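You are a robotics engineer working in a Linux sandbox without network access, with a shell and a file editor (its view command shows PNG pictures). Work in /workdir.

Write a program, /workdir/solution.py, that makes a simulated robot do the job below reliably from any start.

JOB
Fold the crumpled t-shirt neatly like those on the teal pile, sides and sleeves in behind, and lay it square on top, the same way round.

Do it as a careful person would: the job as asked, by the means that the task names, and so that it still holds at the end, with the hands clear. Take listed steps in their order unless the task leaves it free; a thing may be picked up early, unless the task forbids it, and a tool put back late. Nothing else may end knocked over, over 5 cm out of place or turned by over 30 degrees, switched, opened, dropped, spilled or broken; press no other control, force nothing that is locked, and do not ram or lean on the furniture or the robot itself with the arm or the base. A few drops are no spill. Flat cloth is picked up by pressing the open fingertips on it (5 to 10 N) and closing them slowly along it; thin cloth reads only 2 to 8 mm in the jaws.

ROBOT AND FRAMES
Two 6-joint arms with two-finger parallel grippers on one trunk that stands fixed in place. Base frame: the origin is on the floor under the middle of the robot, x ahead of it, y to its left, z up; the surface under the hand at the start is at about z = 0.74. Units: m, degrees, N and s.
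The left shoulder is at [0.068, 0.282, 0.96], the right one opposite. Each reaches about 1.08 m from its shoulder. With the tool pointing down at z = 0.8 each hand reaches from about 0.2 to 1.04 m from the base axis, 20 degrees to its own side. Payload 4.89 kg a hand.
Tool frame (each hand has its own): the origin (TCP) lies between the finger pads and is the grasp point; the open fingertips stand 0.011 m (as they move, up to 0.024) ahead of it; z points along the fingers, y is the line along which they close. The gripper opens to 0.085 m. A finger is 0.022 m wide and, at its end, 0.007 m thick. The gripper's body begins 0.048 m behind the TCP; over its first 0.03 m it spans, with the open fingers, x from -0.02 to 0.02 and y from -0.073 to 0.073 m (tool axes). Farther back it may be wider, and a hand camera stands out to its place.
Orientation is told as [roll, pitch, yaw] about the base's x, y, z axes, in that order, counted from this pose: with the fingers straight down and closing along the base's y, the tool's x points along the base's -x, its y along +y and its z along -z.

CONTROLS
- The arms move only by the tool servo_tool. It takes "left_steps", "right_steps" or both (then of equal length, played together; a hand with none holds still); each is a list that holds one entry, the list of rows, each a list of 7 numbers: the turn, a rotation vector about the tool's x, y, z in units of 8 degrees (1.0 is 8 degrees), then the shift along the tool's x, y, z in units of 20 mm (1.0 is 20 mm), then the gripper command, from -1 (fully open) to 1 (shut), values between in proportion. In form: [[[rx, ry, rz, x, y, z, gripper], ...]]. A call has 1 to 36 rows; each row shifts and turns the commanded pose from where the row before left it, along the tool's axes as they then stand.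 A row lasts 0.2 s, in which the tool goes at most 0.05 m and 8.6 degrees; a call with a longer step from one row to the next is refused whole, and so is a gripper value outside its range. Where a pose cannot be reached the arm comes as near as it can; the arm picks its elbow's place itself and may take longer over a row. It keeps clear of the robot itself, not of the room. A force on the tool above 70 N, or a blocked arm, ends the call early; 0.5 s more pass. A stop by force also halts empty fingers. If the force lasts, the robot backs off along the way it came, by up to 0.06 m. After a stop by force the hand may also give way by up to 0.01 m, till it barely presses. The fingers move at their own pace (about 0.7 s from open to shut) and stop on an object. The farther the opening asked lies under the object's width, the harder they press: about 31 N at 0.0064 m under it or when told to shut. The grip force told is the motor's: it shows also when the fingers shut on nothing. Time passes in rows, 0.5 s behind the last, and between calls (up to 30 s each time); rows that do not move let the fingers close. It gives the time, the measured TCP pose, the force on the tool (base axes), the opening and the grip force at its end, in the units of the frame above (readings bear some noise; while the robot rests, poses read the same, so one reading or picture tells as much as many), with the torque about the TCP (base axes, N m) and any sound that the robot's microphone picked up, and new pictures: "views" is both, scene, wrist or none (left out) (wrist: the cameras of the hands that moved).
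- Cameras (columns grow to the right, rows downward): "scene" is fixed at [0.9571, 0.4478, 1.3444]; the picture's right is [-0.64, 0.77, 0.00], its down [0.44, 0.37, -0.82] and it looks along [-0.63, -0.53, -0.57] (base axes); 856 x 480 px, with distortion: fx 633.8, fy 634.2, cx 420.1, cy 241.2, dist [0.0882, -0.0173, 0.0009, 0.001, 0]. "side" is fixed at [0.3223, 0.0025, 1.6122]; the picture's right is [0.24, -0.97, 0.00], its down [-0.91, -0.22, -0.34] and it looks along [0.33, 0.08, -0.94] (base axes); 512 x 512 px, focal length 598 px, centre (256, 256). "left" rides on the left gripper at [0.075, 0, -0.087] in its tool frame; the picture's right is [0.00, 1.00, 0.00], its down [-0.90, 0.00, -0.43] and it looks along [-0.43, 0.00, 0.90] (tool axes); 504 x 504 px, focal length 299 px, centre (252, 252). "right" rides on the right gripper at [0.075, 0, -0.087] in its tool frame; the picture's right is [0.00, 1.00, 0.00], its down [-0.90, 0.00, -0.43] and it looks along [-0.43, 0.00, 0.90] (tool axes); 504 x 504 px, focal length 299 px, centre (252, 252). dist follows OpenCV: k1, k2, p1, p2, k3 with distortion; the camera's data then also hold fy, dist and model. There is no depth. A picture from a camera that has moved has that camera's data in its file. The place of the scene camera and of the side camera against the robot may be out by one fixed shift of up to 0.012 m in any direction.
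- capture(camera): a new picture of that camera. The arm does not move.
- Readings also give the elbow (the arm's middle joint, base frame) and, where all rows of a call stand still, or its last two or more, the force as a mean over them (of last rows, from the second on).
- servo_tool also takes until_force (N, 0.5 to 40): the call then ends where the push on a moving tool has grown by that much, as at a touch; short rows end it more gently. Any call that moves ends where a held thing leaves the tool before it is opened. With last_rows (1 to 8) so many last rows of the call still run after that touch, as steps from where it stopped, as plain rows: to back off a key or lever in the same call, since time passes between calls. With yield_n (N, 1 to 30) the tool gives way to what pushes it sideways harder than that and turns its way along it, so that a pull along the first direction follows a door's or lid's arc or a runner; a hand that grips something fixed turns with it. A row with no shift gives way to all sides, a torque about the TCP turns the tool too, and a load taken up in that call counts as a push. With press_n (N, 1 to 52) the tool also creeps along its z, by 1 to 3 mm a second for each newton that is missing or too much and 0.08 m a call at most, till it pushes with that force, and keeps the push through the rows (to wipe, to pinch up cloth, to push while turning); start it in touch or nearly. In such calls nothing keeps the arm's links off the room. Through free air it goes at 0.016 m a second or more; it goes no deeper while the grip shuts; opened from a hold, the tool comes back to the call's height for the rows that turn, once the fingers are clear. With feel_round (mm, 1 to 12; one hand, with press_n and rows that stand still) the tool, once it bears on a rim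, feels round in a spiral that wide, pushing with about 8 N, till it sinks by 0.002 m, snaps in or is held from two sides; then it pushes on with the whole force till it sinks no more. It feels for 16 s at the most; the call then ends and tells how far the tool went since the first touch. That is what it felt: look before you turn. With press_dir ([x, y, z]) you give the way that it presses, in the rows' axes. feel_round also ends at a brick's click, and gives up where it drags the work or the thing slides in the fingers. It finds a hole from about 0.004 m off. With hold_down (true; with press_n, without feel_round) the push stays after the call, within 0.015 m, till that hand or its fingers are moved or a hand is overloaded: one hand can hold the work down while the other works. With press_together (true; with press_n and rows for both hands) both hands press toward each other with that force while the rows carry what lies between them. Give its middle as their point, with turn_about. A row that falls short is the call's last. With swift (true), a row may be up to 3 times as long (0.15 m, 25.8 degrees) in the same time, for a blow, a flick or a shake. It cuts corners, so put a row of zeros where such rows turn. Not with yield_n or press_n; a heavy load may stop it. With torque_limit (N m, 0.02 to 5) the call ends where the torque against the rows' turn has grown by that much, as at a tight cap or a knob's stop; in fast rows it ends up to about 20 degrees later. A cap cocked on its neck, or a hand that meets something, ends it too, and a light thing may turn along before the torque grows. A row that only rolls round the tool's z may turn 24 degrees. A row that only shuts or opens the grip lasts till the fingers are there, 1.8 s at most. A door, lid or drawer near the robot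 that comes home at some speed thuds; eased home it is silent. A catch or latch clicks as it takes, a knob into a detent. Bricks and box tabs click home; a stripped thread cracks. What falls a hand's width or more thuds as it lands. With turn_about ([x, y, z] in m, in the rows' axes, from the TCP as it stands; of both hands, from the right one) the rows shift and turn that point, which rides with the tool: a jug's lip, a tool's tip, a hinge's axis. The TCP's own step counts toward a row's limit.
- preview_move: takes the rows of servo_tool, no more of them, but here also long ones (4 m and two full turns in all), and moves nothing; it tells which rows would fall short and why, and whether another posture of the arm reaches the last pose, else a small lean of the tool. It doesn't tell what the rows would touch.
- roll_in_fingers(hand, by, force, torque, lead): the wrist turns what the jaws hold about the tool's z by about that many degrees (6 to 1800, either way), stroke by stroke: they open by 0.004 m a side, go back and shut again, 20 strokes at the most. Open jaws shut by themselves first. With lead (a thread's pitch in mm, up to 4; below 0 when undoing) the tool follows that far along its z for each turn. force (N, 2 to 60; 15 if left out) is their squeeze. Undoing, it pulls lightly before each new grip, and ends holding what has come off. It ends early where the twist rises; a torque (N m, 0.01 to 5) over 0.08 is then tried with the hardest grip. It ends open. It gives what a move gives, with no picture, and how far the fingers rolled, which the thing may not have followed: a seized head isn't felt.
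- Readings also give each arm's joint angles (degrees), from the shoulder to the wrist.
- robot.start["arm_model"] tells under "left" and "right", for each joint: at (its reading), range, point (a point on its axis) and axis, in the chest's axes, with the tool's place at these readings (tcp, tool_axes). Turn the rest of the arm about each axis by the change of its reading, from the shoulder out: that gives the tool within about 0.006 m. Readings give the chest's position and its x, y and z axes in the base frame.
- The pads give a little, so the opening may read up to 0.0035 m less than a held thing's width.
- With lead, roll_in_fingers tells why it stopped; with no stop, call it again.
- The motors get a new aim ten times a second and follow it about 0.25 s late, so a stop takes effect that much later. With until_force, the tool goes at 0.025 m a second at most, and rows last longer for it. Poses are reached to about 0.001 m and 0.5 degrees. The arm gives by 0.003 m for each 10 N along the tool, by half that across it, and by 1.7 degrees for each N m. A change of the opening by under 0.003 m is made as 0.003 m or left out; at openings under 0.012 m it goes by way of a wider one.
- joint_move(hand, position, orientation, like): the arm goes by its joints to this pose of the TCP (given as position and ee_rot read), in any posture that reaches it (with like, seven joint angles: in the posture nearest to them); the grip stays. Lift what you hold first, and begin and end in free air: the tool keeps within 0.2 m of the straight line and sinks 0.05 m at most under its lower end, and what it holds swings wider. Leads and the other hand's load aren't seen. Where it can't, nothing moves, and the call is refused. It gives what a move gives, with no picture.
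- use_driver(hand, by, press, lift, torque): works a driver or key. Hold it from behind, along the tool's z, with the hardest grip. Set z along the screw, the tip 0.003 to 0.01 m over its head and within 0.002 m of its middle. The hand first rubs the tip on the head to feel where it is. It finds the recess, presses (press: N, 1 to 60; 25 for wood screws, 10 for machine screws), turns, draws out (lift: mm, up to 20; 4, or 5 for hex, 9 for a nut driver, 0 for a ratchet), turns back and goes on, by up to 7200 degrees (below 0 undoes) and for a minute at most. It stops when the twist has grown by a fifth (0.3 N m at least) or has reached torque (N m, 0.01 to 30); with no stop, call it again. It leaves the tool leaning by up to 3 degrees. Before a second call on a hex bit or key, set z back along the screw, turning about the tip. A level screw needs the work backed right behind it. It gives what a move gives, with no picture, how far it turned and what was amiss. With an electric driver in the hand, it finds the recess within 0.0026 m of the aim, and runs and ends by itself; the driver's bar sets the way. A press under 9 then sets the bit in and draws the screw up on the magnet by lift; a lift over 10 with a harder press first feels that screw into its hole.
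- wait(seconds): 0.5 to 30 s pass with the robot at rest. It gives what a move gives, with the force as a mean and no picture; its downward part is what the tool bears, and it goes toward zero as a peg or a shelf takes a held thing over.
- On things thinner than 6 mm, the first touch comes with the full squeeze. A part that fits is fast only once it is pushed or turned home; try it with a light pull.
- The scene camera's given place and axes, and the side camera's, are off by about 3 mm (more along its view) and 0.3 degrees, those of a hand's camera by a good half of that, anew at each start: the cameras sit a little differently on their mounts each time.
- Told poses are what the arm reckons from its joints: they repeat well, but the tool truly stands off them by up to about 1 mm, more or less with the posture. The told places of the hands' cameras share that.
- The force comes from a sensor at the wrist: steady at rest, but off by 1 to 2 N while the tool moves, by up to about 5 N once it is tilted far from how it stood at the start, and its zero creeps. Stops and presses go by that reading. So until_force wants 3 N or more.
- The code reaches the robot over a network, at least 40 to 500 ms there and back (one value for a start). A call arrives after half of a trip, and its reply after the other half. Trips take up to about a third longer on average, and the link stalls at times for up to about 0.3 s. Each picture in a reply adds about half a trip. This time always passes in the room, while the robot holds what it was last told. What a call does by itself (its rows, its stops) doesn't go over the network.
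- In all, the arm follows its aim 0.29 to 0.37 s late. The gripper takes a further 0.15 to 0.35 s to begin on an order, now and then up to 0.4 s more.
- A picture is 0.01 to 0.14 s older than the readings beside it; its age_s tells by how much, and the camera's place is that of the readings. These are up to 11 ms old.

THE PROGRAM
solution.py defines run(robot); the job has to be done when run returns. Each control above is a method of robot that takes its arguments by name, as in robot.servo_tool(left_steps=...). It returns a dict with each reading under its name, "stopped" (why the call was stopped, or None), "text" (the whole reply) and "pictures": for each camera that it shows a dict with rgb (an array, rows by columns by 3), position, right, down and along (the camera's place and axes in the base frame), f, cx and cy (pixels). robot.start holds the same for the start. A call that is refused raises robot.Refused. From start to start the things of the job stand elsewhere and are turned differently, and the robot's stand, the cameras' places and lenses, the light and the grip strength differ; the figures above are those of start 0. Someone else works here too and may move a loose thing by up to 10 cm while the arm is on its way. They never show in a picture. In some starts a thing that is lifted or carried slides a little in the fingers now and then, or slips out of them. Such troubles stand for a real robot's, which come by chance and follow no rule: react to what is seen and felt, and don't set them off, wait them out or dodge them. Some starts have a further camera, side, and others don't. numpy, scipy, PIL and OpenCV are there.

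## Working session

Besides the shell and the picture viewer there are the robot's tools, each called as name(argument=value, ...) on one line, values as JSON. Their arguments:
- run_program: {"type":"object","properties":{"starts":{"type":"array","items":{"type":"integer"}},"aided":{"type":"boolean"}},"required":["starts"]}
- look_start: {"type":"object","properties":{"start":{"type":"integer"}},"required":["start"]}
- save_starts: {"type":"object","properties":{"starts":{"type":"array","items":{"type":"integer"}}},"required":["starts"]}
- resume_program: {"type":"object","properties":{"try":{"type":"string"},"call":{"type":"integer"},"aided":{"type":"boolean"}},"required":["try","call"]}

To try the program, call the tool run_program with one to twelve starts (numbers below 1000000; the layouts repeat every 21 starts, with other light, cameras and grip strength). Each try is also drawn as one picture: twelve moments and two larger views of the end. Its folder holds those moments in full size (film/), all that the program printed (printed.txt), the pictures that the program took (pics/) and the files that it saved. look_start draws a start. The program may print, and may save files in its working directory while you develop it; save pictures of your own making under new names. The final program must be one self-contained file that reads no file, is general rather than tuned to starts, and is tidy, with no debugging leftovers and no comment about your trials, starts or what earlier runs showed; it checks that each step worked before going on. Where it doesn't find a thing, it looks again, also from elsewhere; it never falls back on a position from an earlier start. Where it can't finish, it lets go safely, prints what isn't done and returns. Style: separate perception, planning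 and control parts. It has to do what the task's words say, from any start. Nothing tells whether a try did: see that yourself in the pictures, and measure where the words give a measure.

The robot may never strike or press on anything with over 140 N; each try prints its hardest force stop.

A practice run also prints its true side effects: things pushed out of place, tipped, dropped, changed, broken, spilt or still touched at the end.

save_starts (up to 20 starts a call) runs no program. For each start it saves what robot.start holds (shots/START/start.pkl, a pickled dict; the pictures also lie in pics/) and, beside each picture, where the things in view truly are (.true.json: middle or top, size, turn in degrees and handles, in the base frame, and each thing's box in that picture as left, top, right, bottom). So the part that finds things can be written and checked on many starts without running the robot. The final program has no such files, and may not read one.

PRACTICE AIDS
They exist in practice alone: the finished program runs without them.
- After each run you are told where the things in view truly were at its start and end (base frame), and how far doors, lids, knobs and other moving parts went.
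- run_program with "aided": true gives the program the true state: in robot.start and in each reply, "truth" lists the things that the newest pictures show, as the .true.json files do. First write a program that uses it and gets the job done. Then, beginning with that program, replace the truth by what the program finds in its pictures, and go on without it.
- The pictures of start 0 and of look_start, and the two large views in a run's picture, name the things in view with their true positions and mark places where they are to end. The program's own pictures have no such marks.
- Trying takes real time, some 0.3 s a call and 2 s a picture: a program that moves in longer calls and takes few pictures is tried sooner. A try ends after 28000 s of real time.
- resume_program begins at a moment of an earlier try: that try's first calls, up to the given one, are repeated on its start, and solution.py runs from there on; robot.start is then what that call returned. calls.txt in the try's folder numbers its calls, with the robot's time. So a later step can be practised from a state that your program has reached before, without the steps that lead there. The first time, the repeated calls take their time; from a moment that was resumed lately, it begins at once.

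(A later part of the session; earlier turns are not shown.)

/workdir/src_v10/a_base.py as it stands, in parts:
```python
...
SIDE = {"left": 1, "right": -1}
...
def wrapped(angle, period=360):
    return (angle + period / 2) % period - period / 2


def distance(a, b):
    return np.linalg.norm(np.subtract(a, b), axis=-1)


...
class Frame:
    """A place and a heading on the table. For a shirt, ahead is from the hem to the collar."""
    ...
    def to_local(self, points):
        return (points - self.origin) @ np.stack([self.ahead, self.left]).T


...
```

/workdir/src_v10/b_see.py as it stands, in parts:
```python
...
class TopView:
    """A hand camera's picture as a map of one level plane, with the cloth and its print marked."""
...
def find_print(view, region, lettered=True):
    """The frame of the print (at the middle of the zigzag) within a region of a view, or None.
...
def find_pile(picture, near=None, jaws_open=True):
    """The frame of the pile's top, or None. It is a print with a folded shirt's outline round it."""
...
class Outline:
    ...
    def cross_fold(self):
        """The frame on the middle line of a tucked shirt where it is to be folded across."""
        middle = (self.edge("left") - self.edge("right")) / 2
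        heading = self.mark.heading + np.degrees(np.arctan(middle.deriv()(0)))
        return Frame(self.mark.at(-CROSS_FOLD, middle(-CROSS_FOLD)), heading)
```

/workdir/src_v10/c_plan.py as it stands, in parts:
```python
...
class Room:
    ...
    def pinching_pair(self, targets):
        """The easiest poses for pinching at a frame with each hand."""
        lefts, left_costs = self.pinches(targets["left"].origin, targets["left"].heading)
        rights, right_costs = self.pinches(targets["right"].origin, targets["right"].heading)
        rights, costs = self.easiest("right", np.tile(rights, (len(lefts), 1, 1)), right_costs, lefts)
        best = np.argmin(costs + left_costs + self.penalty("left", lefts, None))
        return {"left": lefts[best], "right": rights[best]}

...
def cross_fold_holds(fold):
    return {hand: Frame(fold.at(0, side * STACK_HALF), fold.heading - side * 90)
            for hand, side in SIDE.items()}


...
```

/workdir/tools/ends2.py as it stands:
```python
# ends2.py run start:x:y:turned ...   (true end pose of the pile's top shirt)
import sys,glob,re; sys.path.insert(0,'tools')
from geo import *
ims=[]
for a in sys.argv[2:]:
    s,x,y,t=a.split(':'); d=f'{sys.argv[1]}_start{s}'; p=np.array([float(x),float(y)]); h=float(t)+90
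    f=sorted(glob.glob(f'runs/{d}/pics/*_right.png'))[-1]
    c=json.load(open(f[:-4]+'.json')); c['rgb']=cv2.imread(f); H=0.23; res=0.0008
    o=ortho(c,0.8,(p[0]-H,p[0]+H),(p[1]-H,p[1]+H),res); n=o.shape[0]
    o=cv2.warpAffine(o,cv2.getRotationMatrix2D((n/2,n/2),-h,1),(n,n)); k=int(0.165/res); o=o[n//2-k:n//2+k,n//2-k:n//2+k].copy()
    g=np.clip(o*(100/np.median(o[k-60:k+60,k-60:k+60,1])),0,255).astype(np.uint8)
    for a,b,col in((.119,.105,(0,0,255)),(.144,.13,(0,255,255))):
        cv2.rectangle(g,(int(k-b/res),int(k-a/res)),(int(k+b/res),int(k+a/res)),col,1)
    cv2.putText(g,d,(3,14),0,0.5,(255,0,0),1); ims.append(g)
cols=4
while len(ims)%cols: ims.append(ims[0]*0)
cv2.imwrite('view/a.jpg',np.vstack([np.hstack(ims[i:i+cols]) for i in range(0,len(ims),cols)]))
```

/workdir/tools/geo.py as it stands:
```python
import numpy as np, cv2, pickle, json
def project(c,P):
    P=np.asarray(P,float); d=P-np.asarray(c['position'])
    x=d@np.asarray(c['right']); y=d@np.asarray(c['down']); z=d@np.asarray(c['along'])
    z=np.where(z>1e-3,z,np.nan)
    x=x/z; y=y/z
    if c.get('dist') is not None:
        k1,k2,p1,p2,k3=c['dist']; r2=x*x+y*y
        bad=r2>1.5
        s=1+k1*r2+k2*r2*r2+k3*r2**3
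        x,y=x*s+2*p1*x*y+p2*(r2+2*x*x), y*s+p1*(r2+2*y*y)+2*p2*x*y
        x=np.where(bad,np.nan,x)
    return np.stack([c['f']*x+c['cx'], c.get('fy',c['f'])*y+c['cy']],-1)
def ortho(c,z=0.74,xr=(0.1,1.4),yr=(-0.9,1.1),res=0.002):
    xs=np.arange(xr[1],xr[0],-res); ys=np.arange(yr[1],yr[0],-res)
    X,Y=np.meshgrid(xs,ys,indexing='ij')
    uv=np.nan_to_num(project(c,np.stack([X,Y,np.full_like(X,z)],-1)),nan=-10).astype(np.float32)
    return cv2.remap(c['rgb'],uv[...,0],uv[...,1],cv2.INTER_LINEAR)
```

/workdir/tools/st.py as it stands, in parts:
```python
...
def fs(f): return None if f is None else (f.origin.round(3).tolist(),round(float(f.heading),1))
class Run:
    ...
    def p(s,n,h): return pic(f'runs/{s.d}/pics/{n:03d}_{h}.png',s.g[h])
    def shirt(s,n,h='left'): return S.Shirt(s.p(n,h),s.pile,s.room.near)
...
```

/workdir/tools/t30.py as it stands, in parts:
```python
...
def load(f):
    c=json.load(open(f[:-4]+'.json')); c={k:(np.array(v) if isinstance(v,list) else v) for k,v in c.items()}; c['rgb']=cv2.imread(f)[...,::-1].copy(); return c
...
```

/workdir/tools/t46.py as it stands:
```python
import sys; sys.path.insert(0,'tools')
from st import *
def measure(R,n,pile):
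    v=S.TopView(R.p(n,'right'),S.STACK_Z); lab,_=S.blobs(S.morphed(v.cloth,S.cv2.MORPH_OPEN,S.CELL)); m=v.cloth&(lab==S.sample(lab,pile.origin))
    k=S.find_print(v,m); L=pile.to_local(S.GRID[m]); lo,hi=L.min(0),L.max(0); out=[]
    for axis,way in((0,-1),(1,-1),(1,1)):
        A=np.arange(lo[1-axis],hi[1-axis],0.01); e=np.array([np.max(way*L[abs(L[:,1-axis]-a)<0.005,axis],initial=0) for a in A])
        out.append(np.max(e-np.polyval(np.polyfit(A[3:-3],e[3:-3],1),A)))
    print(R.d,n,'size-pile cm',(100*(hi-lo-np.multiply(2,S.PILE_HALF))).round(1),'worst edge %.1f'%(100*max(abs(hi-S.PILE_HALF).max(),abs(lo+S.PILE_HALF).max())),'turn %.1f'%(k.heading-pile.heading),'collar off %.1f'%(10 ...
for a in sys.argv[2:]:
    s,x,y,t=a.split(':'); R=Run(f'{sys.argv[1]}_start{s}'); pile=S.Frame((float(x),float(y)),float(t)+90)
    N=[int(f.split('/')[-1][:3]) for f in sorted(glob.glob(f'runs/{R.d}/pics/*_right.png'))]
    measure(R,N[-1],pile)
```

View /workdir/view/a.jpg

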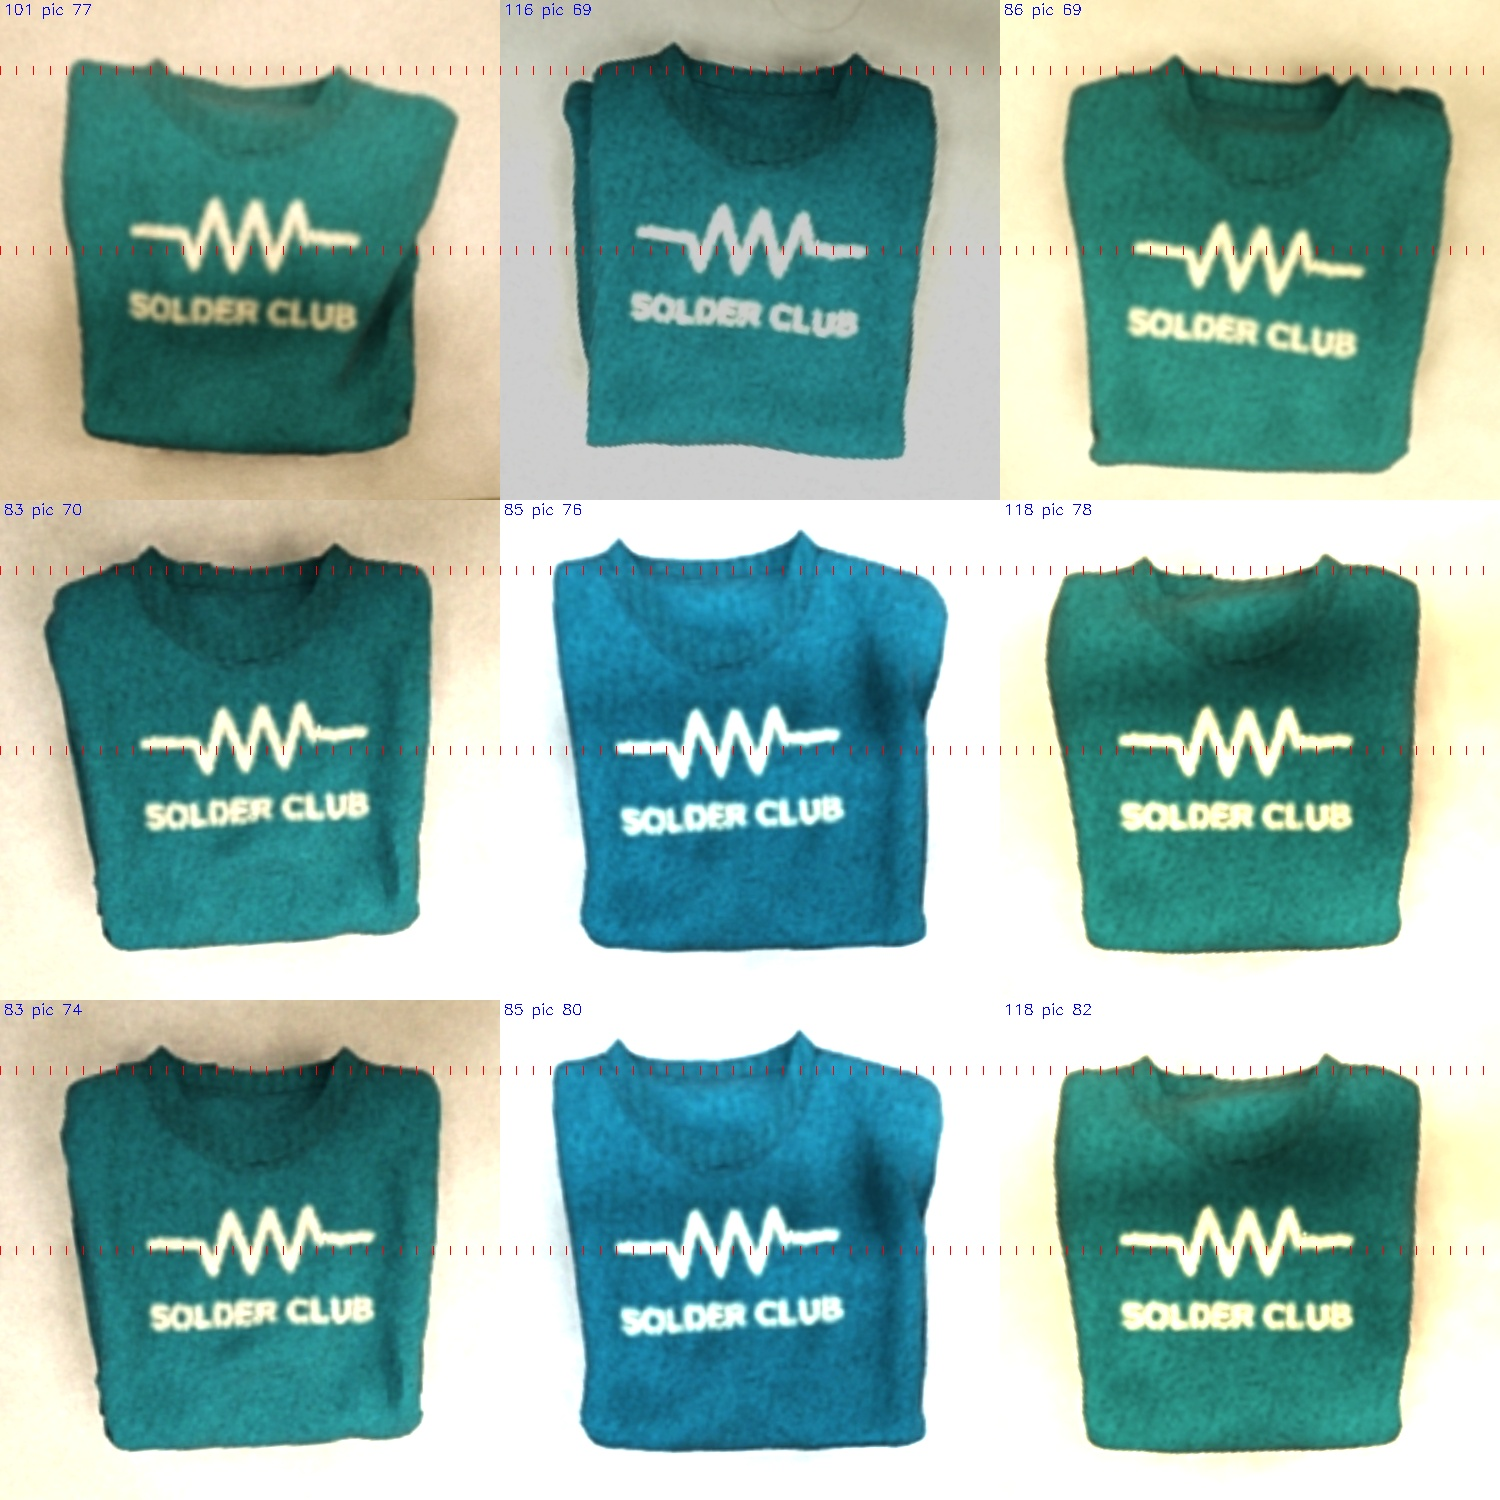

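```bash
cd /workdir && cat > tools/t52.py <<'E'
import sys; sys.path.insert(0,'tools')
from st import *
T={'042':'83:.599:-.131:-96 84:.587:-.219:-82 85:.716:-.076:-92 86:.505:-.364:-70 87:.655:-.054:-103 89:.637:-.415:-98 90:.799:.083:-72 91:.72:-.367:-73 99:.482:-.278:-99 101:.697:.049:-93 116:.517:-.323:-74 118:.653:.01:-104',
'040':'63:.587:-.219:-82 65:.505:-.364:-70 73:.688:-.086:-84 75:.807:-.065:-65 79:.677:-.075:-95 88:.816:.041:-63 95:.517:-.323:-74 98:.778:-.124:-106 2010:.482:-.278:-99 500010:.587:-.219:-82 777778:.716:-.076:-92',
'039':'64:.716:-.076:-92 66:.655:-.054:-103 68:.637:-.415:-98 69:.799:.083:-72 70:.72:-.367:-73 71:.867:-.072:-97 72:.488:-.232:-59 76:.653:.01:-104 78:.482:-.278:-99 81:.649:-.378:-88 82:.595:-.364:-81 1007:.601:-.127:-95','038':'42:.587:-.219:-82 44:.505:-.364:-70 52:.688:-.086:-84 54:.807:-.065:-65 58:.677:-.075:-95 59:.697:.049:-93 67:.816:.042:-63 74:.517:-.323:-74 77:.778:-.124:-106'}
out=[]
for run,L in T.items():
  for a in L.split():
    s,x,y,t=a.split(':'); R=Run(f'{run}_start{s}'); true=S.Frame((float(x),float(y)),float(t)+90)
    N=[int(f.split('/')[-1][:3]) for f in sorted(glob.glob(f'runs/{R.d}/pics/*_right.png'))]
    k=[int(f.split('/')[-1][:3]) for f in sorted(glob.glob(f'runs/{R.d}/pics/*_left.png')) if json.load(open(f[:-4]+'.json'))['position'][2]>1.33][-1]
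    est=S.find_pile(R.p(k,'right'),R.pile); o=R.shirt(k).outline; fold=o.cross_fold()
    v=S.TopView(R.p(N[-1],'right'),S.STACK_Z); m=S.find_print(v,S.distance(S.GRID,true.origin)<0.2)
    g=R.room.pinching_pair(S.cross_fold_holds(fold))
    out.append((int(s)%21,' '.join(map(str,(R.d.ljust(16),'pile',fs(true),'| fold %.0f print-fold %.1f'%(fold.heading,o.mark.heading-fold.heading),'ovh',int(o.overhangs),'leans',[int(np.linalg.norm(g[h][4:])) for h in S.HANDS],'skew',[int(S.wrapped(g[h][3]-fold.heading+S.SIDE[h]*90)) for h in S.HANDS],'| turn %.1f'%(m.heading-est.heading),'off',(100*(est.to_local(m.origin)-S.PILE_PRINT)).round(1))))))
for l,t in sorted(out): print(l,t)
E
python3 tools/t52.py
```

```text
0 038_start42      pile ([0.587, -0.219], 8.0) | fold 26 print-fold 0.8 ovh 0 leans [0, 0] skew [0, 0] | turn -4.0 off [ 0.6 -0.3]
0 040_start500010  pile ([0.587, -0.219], 8.0) | fold 26 print-fold 2.2 ovh 0 leans [0, 0] skew [0, 0] | turn -1.5 off [ 0.6 -0.1]
0 040_start63      pile ([0.587, -0.219], 8.0) | fold 25 print-fold 2.0 ovh 0 leans [0, 0] skew [0, 0] | turn 1.0 off [0.8 0.3]
0 042_start84      pile ([0.587, -0.219], 8.0) | fold 31 print-fold -0.3 ovh 0 leans [0, 0] skew [0, 0] | turn -1.0 off [ 0.9 -1.1]
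1 039_start64      pile ([0.716, -0.076], -2.0) | fold 27 print-fold 1.3 ovh 1 leans [0, 0] skew [0, 0] | turn 0.5 off [0.4 0.4]
1 040_start777778  pile ([0.716, -0.076], -2.0) | fold 26 print-fold 1.0 ovh 1 leans [0, 0] skew [0, 0] | turn 3.0 off [ 1.4 -0.2]
1 042_start85      pile ([0.716, -0.076], -2.0) | fold 25 print-fold 2.2 ovh 1 leans [0, 0] skew [0, 0] | turn 3.5 off [1.  0.8]
2 038_start44      pile ([0.505, -0.364], 20.0) | fold 30 print-fold 1.0 ovh 0 leans [0, 0] skew [0, 0] | turn 0.0 off [ 0.7 -0.3]
2 040_start65      pile ([0.505, -0.364], 20.0) | fold 31 print-fold -0.2 ovh 0 leans [0, 0] skew [0, 0] | turn -1.0 off [-0.1 -0.4]
2 042_start86      pile ([0.505, -0.364], 20.0) | fold 32 print-fold -0.4 ovh 0 leans [0, 0] skew [0, 0] | turn -6.0 off [ 0.4 -0.1]
3 039_start66      pile ([0.655, -0.054], -13.0) | fold 27 print-fold 1.2 ovh 0 leans [0, 0] skew [0, 0] | turn 2.0 off [ 1.1 -0.3]
3 042_start87      pile ([0.655, -0.054], -13.0) | fold 27 print-fold -0.0 ovh 0 leans [0, 0] skew [0, 0] | turn 1.0 off [ 0.9 -0.4]
4 038_start67      pile ([0.816, 0.042], 27.0) | fold 35 print-fold 1.7 ovh 1 leans [0, 0] skew [0, 0] | turn 2.0 off [ 1.3 -0.4]
4 040_start88      pile ([0.816, 0.041], 27.0) | fold 24 print-fold 1.8 ovh 1 leans [0, 0] skew [0, 0] | turn 2.5 off [ 0.9 -0.9]
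5 039_start68      pile ([0.637, -0.415], -8.0) | fold 31 print-fold 1.0 ovh 0 leans [0, 0] skew [0, 0] | turn -4.0 off [ 1.3 -0.4]
5 042_start89      pile ([0.637, -0.415], -8.0) | fold 30 print-fold 0.6 ovh 0 leans [0, 0] skew [0, 0] | turn -0.5 off [0.6 0.1]
6 039_start69      pile ([0.799, 0.083], 18.0) | fold 36 print-fold -1.2 ovh 1 leans [0, 0] skew [0, 0] | turn 0.0 off [ 1.6 -0.3]
6 042_start90      pile ([0.799, 0.083], 18.0) | fold 36 print-fold 0.6 ovh 1 leans [0, 0] skew [0, 0] | turn 1.5 off [ 1.8 -0.4]
7 039_start70      pile ([0.72, -0.367], 17.0) | fold 30 print-fold 1.3 ovh 0 leans [0, 0] skew [0, 0] | turn 1.5 off [ 0.6 -0.2]
7 042_start91      pile ([0.72, -0.367], 17.0) | fold 31 print-fold 2.6 ovh 0 leans [0, 0] skew [0, 0] | turn -1.5 off [ 1.3 -1.1]
8 039_start71      pile ([0.867, -0.072], -7.0) | fold 38 print-fold 1.2 ovh 1 leans [0, 0] skew [0, 0] | turn 0.5 off [1.7 0.8]
9 039_start72      pile ([0.488, -0.232], 31.0) | fold 31 print-fold 1.3 ovh 0 leans [0, 0] skew [0, 0] | turn -6.0 off [ 1.  -1.9]
10 038_start52      pile ([0.688, -0.086], 6.0) | fold 30 print-fold 0.8 ovh 0 leans [0, 24] skew [0, 0] | turn -3.0 off [ 1.4 -0.3]
10 040_start73      pile ([0.688, -0.086], 6.0) | fold 26 print-fold 1.3 ovh 0 leans [0, 0] skew [0, 0] | turn -1.0 off [ 0.1 -0.6]
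11 038_start74      pile ([0.517, -0.323], 16.0) | fold 30 print-fold 1.6 ovh 0 leans [0, 0] skew [0, 0] | turn -2.5 off [-0.1  0.2]
11 040_start95      pile ([0.517, -0.323], 16.0) | fold 31 print-fold 2.4 ovh 0 leans [0, 0] skew [0, 0] | turn -0.5 off [0.5 0.3]
11 042_start116     pile ([0.517, -0.323], 16.0) | fold 31 print-fold -0.6 ovh 0 leans [0, 0] skew [0, 0] | turn -5.0 off [ 1.  -0.7]
12 038_start54      pile ([0.807, -0.065], 25.0) | fold 25 print-fold 1.6 ovh 0 leans [0, 15] skew [0, 0] | turn 5.0 off [1.5 0.4]
12 040_start75      pile ([0.807, -0.065], 25.0) | fold 26 print-fold 2.1 ovh 0 leans [0, 8] skew [0, 0] | turn 2.5 off [1.2 0.3]
13 039_start76      pile ([0.653, 0.01], -14.0) | fold 25 print-fold 0.9 ovh 1 leans [0, 0] skew [0, 0] | turn -2.0 off [ 1.3 -0.1]
13 042_start118     pile ([0.653, 0.01], -14.0) | fold 28 print-fold 0.5 ovh 1 leans [0, 0] skew [0, 0] | turn 0.5 off [1.  0.3]
14 038_start77      pile ([0.778, -0.124], -16.0) | fold 30 print-fold -2.5 ovh 1 leans [0, 0] skew [0, 0] | turn -4.0 off [ 1.5 -0.2]
14 040_start98      pile ([0.778, -0.124], -16.0) | fold 32 print-fold -0.5 ovh 0 leans [0, 0] skew [0, 0] | turn -3.5 off [ 1.7 -0.1]
15 039_start78      pile ([0.482, -0.278], -9.0) | fold 31 print-fold 0.2 ovh 0 leans [0, 0] skew [0, 0] | turn -8.5 off [-0.2 -1.4]
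15 040_start2010    pile ([0.482, -0.278], -9.0) | fold 31 print-fold 1.1 ovh 0 leans [0, 0] skew [0, 0] | turn -0.5 off [ 0.7 -0.5]
15 042_start99      pile ([0.482, -0.278], -9.0) | fold 31 print-fold 1.9 ovh 0 leans [0, 0] skew [0, 0] | turn 3.0 off [1.1 1. ]
16 038_start58      pile ([0.677, -0.075], -5.0) | fold 31 print-fold 0.7 ovh 0 leans [0, 0] skew [0, 0] | turn -0.5 off [ 0.4 -0.2]
16 040_start79      pile ([0.677, -0.075], -5.0) | fold 34 print-fold 1.5 ovh 1 leans [0, 0] skew [0, 0] | turn 3.0 off [1.4 0.3]
17 038_start59      pile ([0.697, 0.049], -3.0) | fold 24 print-fold 1.1 ovh 1 leans [0, 0] skew [0, 0] | turn 4.5 off [1.3 1.3]
17 042_start101     pile ([0.697, 0.049], -3.0) | fold 25 print-fold 2.3 ovh 1 leans [0, 0] skew [0, 0] | turn -1.5 off [ 1.2 -0.3]
18 039_start81      pile ([0.649, -0.378], 2.0) | fold 47 print-fold -0.0 ovh 0 leans [0, 0] skew [0, 0] | turn 0.5 off [ 1.8 -0.2]
19 039_start82      pile ([0.595, -0.364], 9.0) | fold 30 print-fold 1.3 ovh 0 leans [0, 0] skew [0, 0] | turn -3.0 off [-0.  -0.2]
20 039_start1007    pile ([0.601, -0.127], -5.0) | fold 32 print-fold 0.7 ovh 0 leans [0, 0] skew [0, 0] | turn 0.5 off [ 0.8 -0.1]
20 042_start83      pile ([0.599, -0.131], -6.0) | fold 30 print-fold 0.1 ovh 0 leans [0, 0] skew [0, 0] | turn 1.5 off [ 0.9 -1.1]
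```

run_program(starts=[92,93,94,96,100,102,103,109,119,122,137,654321])

```text
start 92: the program ran to its end; ended at 217 s after 57 calls; force stops 0; side effects: none; picture: runs/043_start92/film.png
truly, at the start (base frame, m): teal t-shirt middle [0.868, 0.24, 0.766], its own corners (two of the hem, then the upper outer ends) [[0.827, 0.197, 0.746], [0.833, 0.25, 0.742], [0.891, 0.213, 0.741], [0.808, 0.373, 0.747]], the middle of its top edge [0.889, 0.291, 0.742], 20% lying open
truly, at the end (base frame, m): teal t-shirt middle [0.866, -0.074, 0.797], its own corners (two of the hem, then the upper outer ends) [[0.968, -0.077, 0.79], [0.94, -0.101, 0.807], [0.91, -0.078, 0.805], [0.924, -0.084, 0.787]], the middle of its top edge [0.984, -0.092, 0.781], 27% lying open; folded teal t-shirt middle [0.867, -0.071, 0.771], turned -97.0 degrees; folded teal t-shirt middle [0.876, -0.075, 0.75], turned -100.0 degrees
The t-shirt lies folded on the pile.

start 93: the program ran to its end; ended at 198 s after 48 calls; force stops 0; side effects: none; picture: runs/043_start93/film.png
truly, at the start (base frame, m): teal t-shirt middle [0.542, 0.132, 0.766], its own corners (two of the hem, then the upper outer ends) [[0.487, 0.108, 0.746], [0.513, 0.155, 0.742], [0.552, 0.099, 0.741], [0.538, 0.278, 0.747]], the middle of its top edge [0.581, 0.171, 0.742], 20% lying open; folded teal t-shirt middle [0.488, -0.232, 0.771], turned -59.0 degrees; folded teal t-shirt middle [0.493, -0.224, 0.75], turned -62.0 degrees
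truly, at the end (base frame, m): teal t-shirt middle [0.482, -0.237, 0.795], its own corners (two of the hem, then the upper outer ends) [[0.548, -0.143, 0.791], [0.595, -0.218, 0.788], [0.495, -0.169, 0.798], [0.535, -0.267, 0.796]], the middle of its top edge [0.583, -0.168, 0.783], 27% lying open; folded teal t-shirt middle [0.488, -0.232, 0.771], turned -59.0 degrees; folded teal t-shirt middle [0.493, -0.224, 0.75], turned -62.0 degrees
The t-shirt lies folded on the pile.

start 94: the program ran to its end; ended at 200 s after 48 calls; force stops 0; side effects: none; picture: runs/043_start94/film.png
truly, at the start (base frame, m): teal t-shirt middle [0.692, 0.181, 0.766], its own corners (two of the hem, then the upper outer ends) [[0.641, 0.15, 0.746], [0.66, 0.2, 0.742], [0.706, 0.149, 0.741], [0.669, 0.325, 0.747]], the middle of its top edge [0.726, 0.225, 0.742], 20% lying open; folded teal t-shirt middle [0.688, -0.086, 0.771], turned -84.0 degrees; folded teal t-shirt middle [0.7, -0.077, 0.75], turned -87.0 degrees
truly, at the end (base frame, m): teal t-shirt middle [0.692, -0.088, 0.794], its own corners (two of the hem, then the upper outer ends) [[0.807, -0.029, 0.789], [0.809, -0.14, 0.788], [0.737, -0.055, 0.787], [0.724, -0.121, 0.791]], the middle of its top edge [0.808, -0.059, 0.786], 28% lying open; folded teal t-shirt middle [0.688, -0.086, 0.771], turned -84.0 degrees; folded teal t-shirt middle [0.7, -0.077, 0.75], turned -87.0 degrees
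The t-shirt lies folded on the pile.

start 96: the program ran to its end; ended at 189 s after 48 calls; force stops 0; side effects: none; picture: runs/043_start96/film.png
truly, at the start (base frame, m): teal t-shirt middle [0.769, 0.33, 0.766], its own corners (two of the hem, then the upper outer ends) [[0.727, 0.288, 0.746], [0.734, 0.342, 0.742], [0.791, 0.303, 0.741], [0.714, 0.465, 0.747]], the middle of its top edge [0.792, 0.381, 0.742], 20% lying open; folded teal t-shirt middle [0.807, -0.065, 0.771], turned -65.0 degrees; folded teal t-shirt middle [0.815, -0.057, 0.75], turned -68.0 degrees
truly, at the end (base frame, m): teal t-shirt middle [0.809, -0.065, 0.795], its own corners (two of the hem, then the upper outer ends) [[0.894, 0.028, 0.788], [0.946, -0.11, 0.789], [0.852, -0.029, 0.791], [0.866, -0.089, 0.799]], the middle of its top edge [0.909, 0.001, 0.785], 28% lying open; folded teal t-shirt middle [0.807, -0.065, 0.771], turned -65.0 degrees; folded teal t-shirt middle [0.815, -0.057, 0.75], turned -68.0 degrees
The t-shirt lies folded on the pile.

start 100: the program ran to its end; ended at 1289 s after 320 calls; force stops 0; side effects: none; picture: runs/043_start100/film.png
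truly, at the start (base frame, m): teal t-shirt middle [0.803, 0.268, 0.766], its own corners (two of the hem, then the upper outer ends) [[0.751, 0.239, 0.746], [0.772, 0.289, 0.742], [0.816, 0.236, 0.741], [0.787, 0.413, 0.747]], the middle of its top edge [0.839, 0.31, 0.742], 20% lying open; folded teal t-shirt middle [0.677, -0.075, 0.771], turned -95.0 degrees; folded teal t-shirt middle [0.686, -0.076, 0.75], turned -97.0 degrees
truly, at the end (base frame, m): teal t-shirt middle [0.811, 0.338, 0.757], its own corners (two of the hem, then the upper outer ends) [[0.691, 0.294, 0.753], [0.845, 0.046, 0.742], [0.77, 0.281, 0.742], [0.774, 0.567, 0.744]], the middle of its top edge [0.796, 0.422, 0.769], 27% lying open; folded teal t-shirt middle [0.677, -0.075, 0.771], turned -95.0 degrees; folded teal t-shirt middle [0.686, -0.076, 0.75], turned -97.0 degrees
Not done: the t-shirt does not lie folded on the pile.

start 102: the program ran to its end; ended at 185 s after 48 calls; force stops 0; side effects: none; picture: runs/043_start102/film.png
truly, at the start (base frame, m): teal t-shirt middle [0.621, -0.026, 0.766], its own corners (two of the hem, then the upper outer ends) [[0.563, -0.039, 0.746], [0.597, 0.003, 0.742], [0.625, -0.06, 0.741], [0.645, 0.118, 0.747]], the middle of its top edge [0.667, 0.005, 0.742], 20% lying open; folded teal t-shirt middle [0.649, -0.378, 0.771], turned -88.0 degrees; folded teal t-shirt middle [0.658, -0.373, 0.75], turned -91.0 degrees
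truly, at the end (base frame, m): teal t-shirt middle [0.648, -0.374, 0.795], its own corners (two of the hem, then the upper outer ends) [[0.756, -0.332, 0.791], [0.762, -0.418, 0.787], [0.663, -0.381, 0.801], [0.68, -0.364, 0.79]], the middle of its top edge [0.766, -0.367, 0.781], 28% lying open; folded teal t-shirt middle [0.649, -0.378, 0.771], turned -88.0 degrees; folded teal t-shirt middle [0.658, -0.373, 0.75], turned -91.0 degrees
The t-shirt lies folded on the pile.

start 103: the program ran to its end; ended at 191 s after 48 calls; force stops 0; side effects: none; picture: runs/043_start103/film.png
truly, at the start (base frame, m): teal t-shirt middle [0.643, 0.009, 0.766], its own corners (two of the hem, then the upper outer ends) [[0.584, -0.001, 0.746], [0.62, 0.039, 0.742], [0.645, -0.026, 0.741], [0.673, 0.152, 0.747]], the middle of its top edge [0.69, 0.038, 0.742], 20% lying open; folded teal t-shirt middle [0.595, -0.364, 0.771], turned -81.0 degrees; folded teal t-shirt middle [0.606, -0.352, 0.75], turned -84.0 degrees
truly, at the end (base frame, m): teal t-shirt middle [0.586, -0.362, 0.795], its own corners (two of the hem, then the upper outer ends) [[0.692, -0.308, 0.789], [0.675, -0.386, 0.808], [0.623, -0.347, 0.786], [0.63, -0.396, 0.802]], the middle of its top edge [0.7, -0.325, 0.788], 27% lying open; folded teal t-shirt middle [0.595, -0.364, 0.771], turned -81.0 degrees; folded teal t-shirt middle [0.606, -0.352, 0.75], turned -84.0 degrees
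The t-shirt lies folded on the pile.

start 109: the program ran to its end; ended at 193 s after 54 calls; force stops 0; side effects: none; picture: runs/043_start109/film.png
truly, at the start (base frame, m): teal t-shirt middle [0.853, 0.307, 0.767], its own corners (two of the hem, then the upper outer ends) [[0.796, 0.289, 0.746], [0.827, 0.333, 0.742], [0.859, 0.272, 0.741], [0.866, 0.452, 0.747]], the middle of its top edge [0.897, 0.341, 0.742], 20% lying open; folded teal t-shirt middle [0.816, 0.041, 0.771], turned -63.0 degrees; folded teal t-shirt middle [0.823, 0.05, 0.75], turned -66.0 degrees
truly, at the end (base frame, m): teal t-shirt middle [0.812, 0.039, 0.796], its own corners (two of the hem, then the upper outer ends) [[0.893, 0.128, 0.786], [0.937, 0.029, 0.79], [0.853, 0.057, 0.799], [0.873, 0.037, 0.808]], the middle of its top edge [0.905, 0.099, 0.786], 27% lying open; folded teal t-shirt middle [0.816, 0.041, 0.771], turned -63.0 degrees; folded teal t-shirt middle [0.823, 0.05, 0.75], turned -66.0 degrees
The t-shirt lies folded on the pile.

start 119: the program ran to its end; ended at 217 s after 54 calls; force stops 0; side effects: none; picture: runs/043_start119/film.png
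truly, at the start (base frame, m): teal t-shirt middle [0.741, 0.222, 0.766], its own corners (two of the hem, then the upper outer ends) [[0.683, 0.205, 0.746], [0.715, 0.249, 0.742], [0.746, 0.187, 0.741], [0.757, 0.367, 0.747]], the middle of its top edge [0.785, 0.255, 0.742], 20% lying open; folded teal t-shirt middle [0.778, -0.124, 0.771], turned -106.0 degrees; folded teal t-shirt middle [0.787, -0.125, 0.75], turned -109.0 degrees
truly, at the end (base frame, m): teal t-shirt middle [0.77, -0.121, 0.796], its own corners (two of the hem, then the upper outer ends) [[0.894, -0.111, 0.787], [0.861, -0.188, 0.785], [0.777, -0.139, 0.799], [0.805, -0.13, 0.791]], the middle of its top edge [0.888, -0.139, 0.784], 27% lying open; folded teal t-shirt middle [0.778, -0.124, 0.771], turned -106.0 degrees; folded teal t-shirt middle [0.787, -0.125, 0.75], turned -109.0 degrees
The t-shirt lies folded on the pile.

start 122: the program ran to its end; ended at 223 s after 54 calls; force stops 0; side effects: none; picture: runs/043_start122/film.png
truly, at the start (base frame, m): teal t-shirt middle [0.829, 0.39, 0.766], its own corners (two of the hem, then the upper outer ends) [[0.78, 0.356, 0.746], [0.796, 0.408, 0.742], [0.846, 0.359, 0.741], [0.798, 0.533, 0.747]], the middle of its top edge [0.861, 0.436, 0.742], 20% lying open; folded teal t-shirt middle [0.697, 0.049, 0.771], turned -93.0 degrees; folded teal t-shirt middle [0.706, 0.049, 0.75], turned -96.0 degrees
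truly, at the end (base frame, m): teal t-shirt middle [0.69, 0.056, 0.796], its own corners (two of the hem, then the upper outer ends) [[0.811, 0.108, 0.786], [0.771, 0.028, 0.805], [0.745, 0.048, 0.796], [0.73, 0.017, 0.803]], the middle of its top edge [0.812, 0.062, 0.784], 29% lying open; folded teal t-shirt middle [0.697, 0.049, 0.771], turned -93.0 degrees; folded teal t-shirt middle [0.706, 0.049, 0.75], turned -96.0 degrees
The t-shirt lies folded on the pile.

start 137: the program ran to its end; ended at 185 s after 48 calls; force stops 0; side effects: none; picture: runs/043_start137/film.png
truly, at the start (base frame, m): teal t-shirt middle [0.415, 0.069, 0.766], its own corners (two of the hem, then the upper outer ends) [[0.363, 0.038, 0.746], [0.383, 0.088, 0.742], [0.429, 0.037, 0.741], [0.393, 0.213, 0.747]], the middle of its top edge [0.449, 0.112, 0.742], 20% lying open; folded teal t-shirt middle [0.517, -0.323, 0.771], turned -74.0 degrees; folded teal t-shirt middle [0.527, -0.31, 0.75], turned -77.0 degrees
truly, at the end (base frame, m): teal t-shirt middle [0.506, -0.332, 0.795], its own corners (two of the hem, then the upper outer ends) [[0.577, -0.276, 0.8], [0.631, -0.36, 0.787], [0.519, -0.28, 0.791], [0.554, -0.354, 0.792]], the middle of its top edge [0.622, -0.311, 0.784], 27% lying open; folded teal t-shirt middle [0.517, -0.323, 0.771], turned -74.0 degrees; folded teal t-shirt middle [0.527, -0.31, 0.75], turned -77.0 degrees
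The t-shirt lies folded on the pile.

start 654321: the program ran to its end; ended at 212 s after 54 calls; force stops 0; side effects: none; picture: runs/043_start654321/film.png
truly, at the start (base frame, m): teal t-shirt middle [0.707, 0.321, 0.766], its own corners (two of the hem, then the upper outer ends) [[0.656, 0.289, 0.746], [0.675, 0.34, 0.742], [0.722, 0.289, 0.741], [0.682, 0.465, 0.747]], the middle of its top edge [0.74, 0.365, 0.742], 20% lying open; folded teal t-shirt middle [0.655, -0.054, 0.771], turned -103.0 degrees; folded teal t-shirt middle [0.665, -0.056, 0.75], turned -106.0 degrees
truly, at the end (base frame, m): teal t-shirt middle [0.651, -0.051, 0.797], its own corners (two of the hem, then the upper outer ends) [[0.779, -0.012, 0.794], [0.742, -0.133, 0.788], [0.683, -0.045, 0.791], [0.682, -0.117, 0.809]], the middle of its top edge [0.769, -0.051, 0.787], 26% lying open; folded teal t-shirt middle [0.655, -0.054, 0.771], turned -103.0 degrees; folded teal t-shirt middle [0.665, -0.056, 0.75], turned -106.0 degrees
The t-shirt lies folded on the pile.
```

```bash
cd /workdir; A="92:.867:-.071:-97 93:.488:-.232:-59 94:.688:-.086:-84 96:.807:-.065:-65 102:.649:-.378:-88 103:.595:-.364:-81 109:.816:.041:-63 119:.778:-.124:-106 122:.697:.049:-93 137:.517:-.323:-74 654321:.655:-.054:-103"; python3 tools/t46.py 043 $A; python3 tools/ends2.py 043 $A; cat runs/043_start100/printed.txt; ls runs/043_start100/pics | grep left.png | head -30 | tr '\n' ' '; md5sum solution.py solution_v10.py runs/043_start100/solution.py
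```

```text
043_start92 80 size-pile cm [0.3 0.3] worst edge 1.2 turn -2.5 collar off 0.6 sticks 0.3
043_start93 70 size-pile cm [ 0.4 -0.7] worst edge 0.9 turn 1.5 collar off -0.4 sticks 0.2
043_start94 71 size-pile cm [0.4 0.5] worst edge 1.4 turn 3.0 collar off 0.4 sticks 0.3
043_start96 68 size-pile cm [0.7 1. ] worst edge 1.4 turn 2.0 collar off 0.5 sticks 0.3
043_start102 70 size-pile cm [ 0.7 -0.5] worst edge 0.8 turn -1.0 collar off -0.0 sticks 0.2
043_start103 68 size-pile cm [0.6 0.4] worst edge 0.8 turn 2.0 collar off 0.5 sticks 0.3
043_start109 76 size-pile cm [-0.3  1.3] worst edge 1.0 turn 4.0 collar off -0.3 sticks 0.2
043_start119 76 size-pile cm [-0.3  0.1] worst edge 0.4 turn 1.5 collar off 0.1 sticks 0.5
043_start122 78 size-pile cm [-0.1  1.8] worst edge 1.3 turn -0.5 collar off 0.1 sticks 0.6
043_start137 70 size-pile cm [1.1 0.1] worst edge 1.3 turn -7.0 collar off -0.5 sticks 0.2
043_start654321 77 size-pile cm [ 0.1 -0.2] worst edge 0.6 turn 6.5 collar off 0.3 sticks 0.2
Not done: the t-shirt does not lie folded on the pile.
000_left.png 001_left.png 002_left.png 004_left.png 026_left.png 028_left.png 039_left.png 041_left.png 049_left.png 051_left.png 057_left.png 059_left.png 065_left.png 066_left.png 125_left.png 126_left.png 172_left.png 173_left.png 182_left.png 183_left.png 253_left.png 254_left.png 270_left.png 271_left.png 296_left.png 297_left.png 306_left.png 307_left.png 374_left.png 3158c2dae403609a00d13f7a2da0a94b  solution.py
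3158c2dae403609a00d13f7a2da0a94b  solution_v10.py
3158c2dae403609a00d13f7a2da0a94b  runs/043_start100/solution.py
```

View /workdir/view/a.jpg

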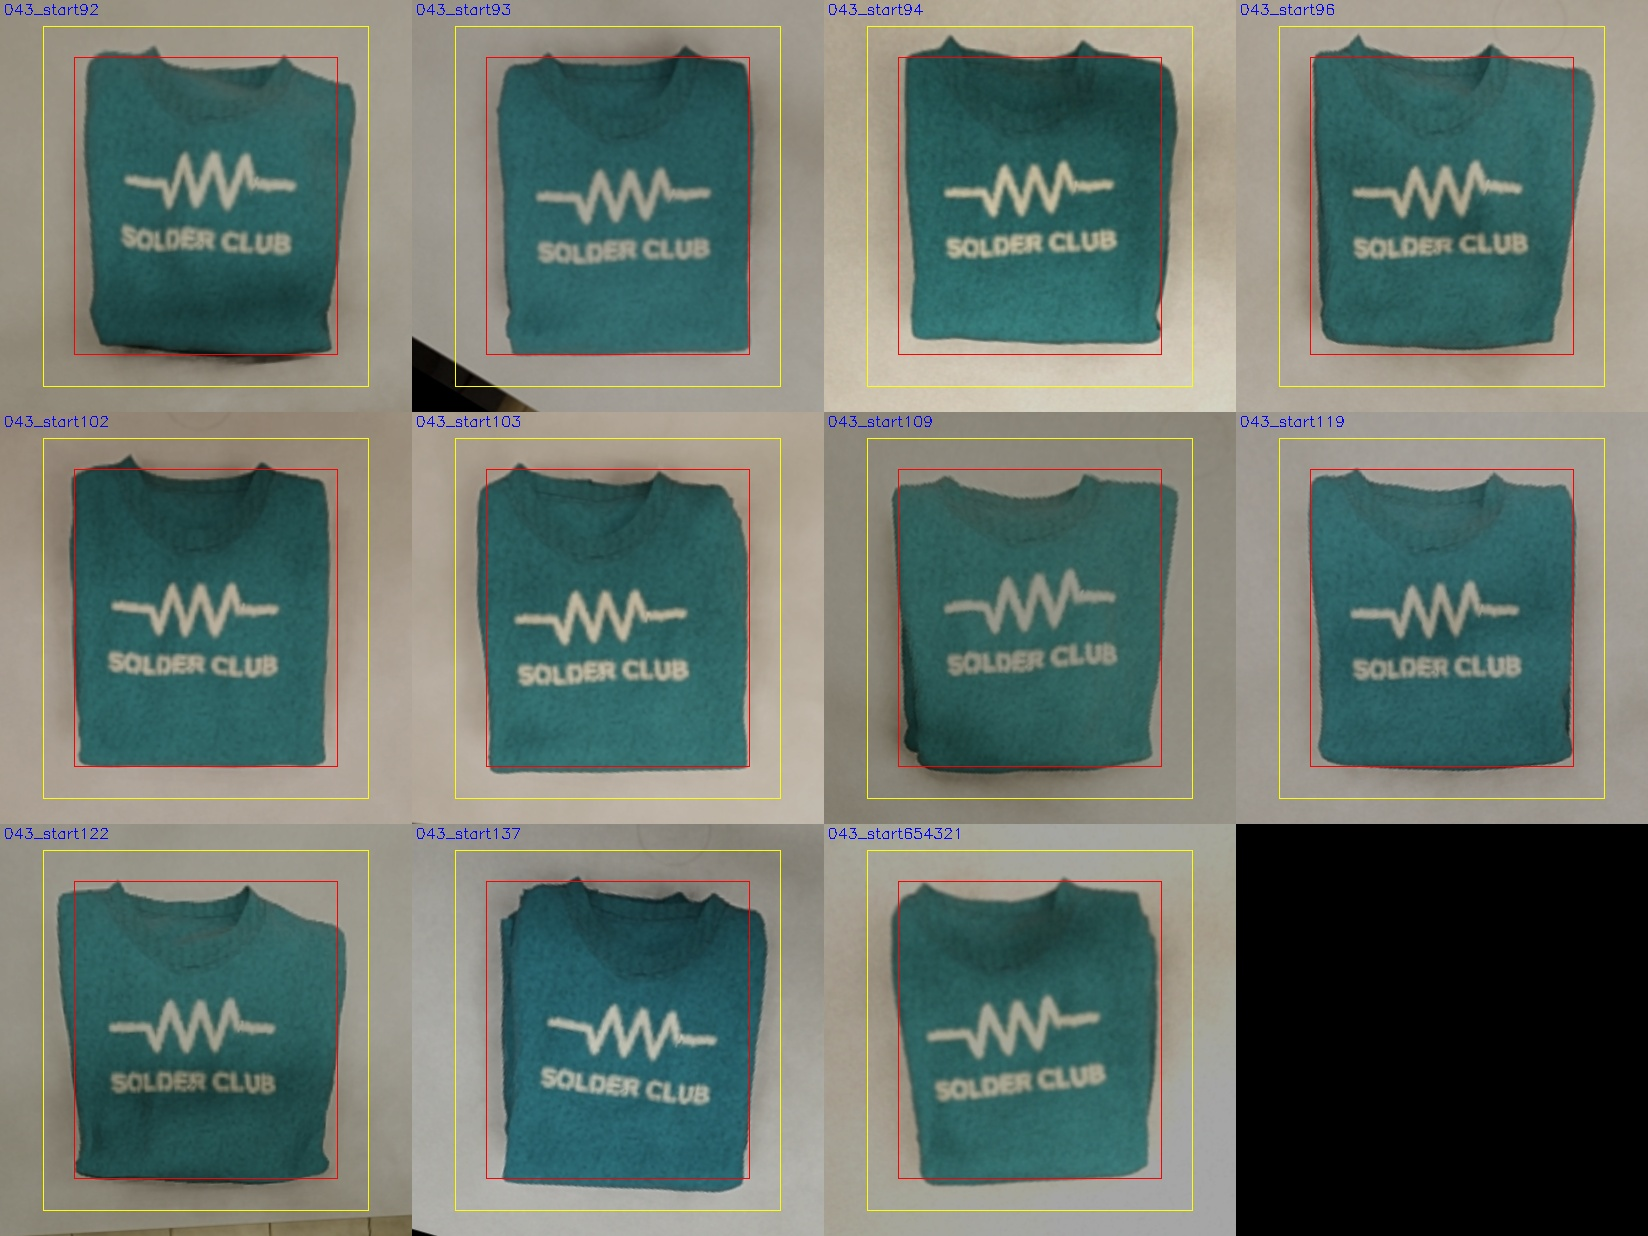

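View /workdir/runs/043_start100/film.png

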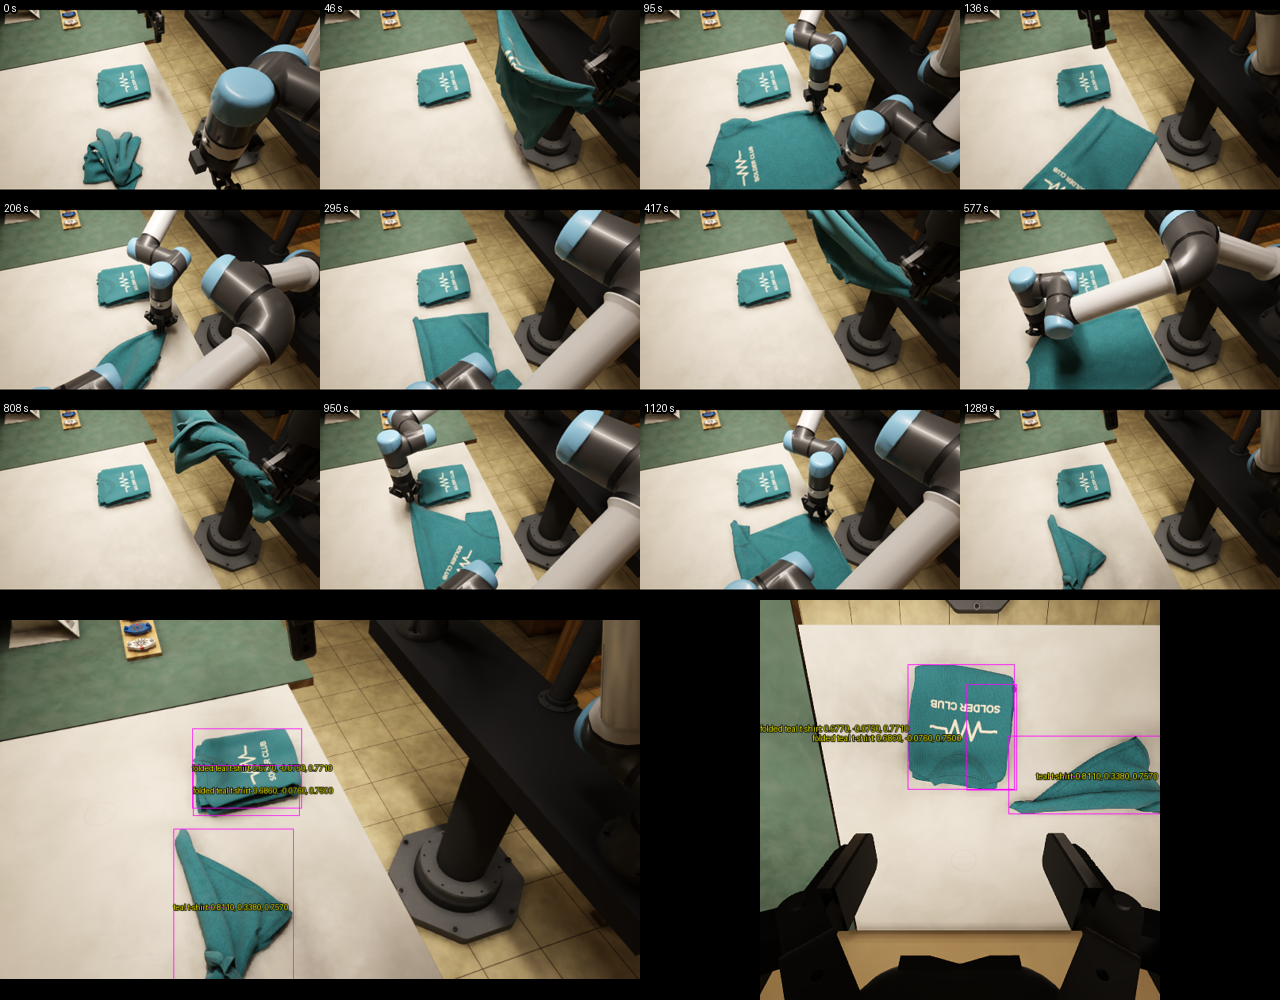

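```bash
cd /workdir && python3 tools/st.py 043_start100 39 49 57 65; cat tools/mont.py | head -20; python3 - <<'E'
import sys; sys.path.insert(0,'tools')
from geo import *
ims=[]
for n in (49,57,65):
    f=f'runs/043_start100/pics/{n:03d}_left.png'; c=json.load(open(f[:-4]+'.json')); c['rgb']=cv2.imread(f)
    o=ortho(c,0.745,(0.35,1.1),(-0.1,0.6),0.0013); cv2.putText(o,str(n),(3,14),0,0.5,(255,0,0),1); ims.append(o)
cv2.imwrite('view/a.jpg',np.hstack(ims))
E
```

```text
0.4840000000000003 1.240000000000001 0.8780000000000014 ([0.675, -0.079], -5.0)
39 SHIRT area 0.16 whole True mark ([0.844, 0.282], -2.0) hem None corners [[0.488, 0.148], [0.494, 0.456]]
  OUTLINE collar 0.114 length 0.356 spread True | left print 0.207 hem 0.155 min 0.169 out 0.014 tucked False | right print 0.192 hem 0.151 min 0.151 out 0.013 tucked False
49 SHIRT area 0.132 whole True mark ([0.866, 0.364], 36.5) hem None corners [[0.604, 0.104], [0.704, 0.572]]
  OUTLINE collar 0.114 length 0.362 spread True | left print 0.232 hem 0.154 min 0.176 out 0.037 tucked False | right print 0.094 hem 0.086 min 0.087 out 0.002 tucked True
57 SHIRT area 0.09 whole True mark ([0.86, 0.38], 37.5) hem None corners [[0.624, 0.086], [0.51, 0.242]]
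  OUTLINE collar 0.113 length 0.366 spread True | left print 0.096 hem 0.109 min 0.095 out 0.002 tucked True | right print 0.091 hem 0.090 min 0.089 out 0.001 tucked True
65 SHIRT area 0.085 whole True mark ([0.772, 0.32], 38.0) hem None corners [[0.536, 0.03], [0.474, 0.208]]
  OUTLINE collar 0.113 length 0.361 spread False | left print 0.097 hem 0.099 min 0.084 out 0.003 tucked True | right print 0.090 hem 0.082 min 0.084 out 0.002 tucked True
import sys,cv2,numpy as np
out=sys.argv[1]; cols=int(sys.argv[2]); h=int(sys.argv[3]); ims=[]
for f in sys.argv[4:]:
    im=cv2.imread(f); im=cv2.resize(im,(int(im.shape[1]*h/im.shape[0]),h),interpolation=cv2.INTER_AREA if h<im.shape[0] else cv2.INTER_CUBIC)
    cv2.putText(im,f.split('/')[-1][:-4],(3,14),0,0.5,(0,0,255),1); ims.append(im)
rows=[np.hstack(ims[i:i+cols]) for i in range(0,len(ims),cols)]
W=max(r.shape[1] for r in rows)
cv2.imwrite(out,np.vstack([np.pad(r,((0,0),(0,W-r.shape[1]),(0,0))) for r in rows]),[cv2.IMWRITE_JPEG_QUALITY,90])
```

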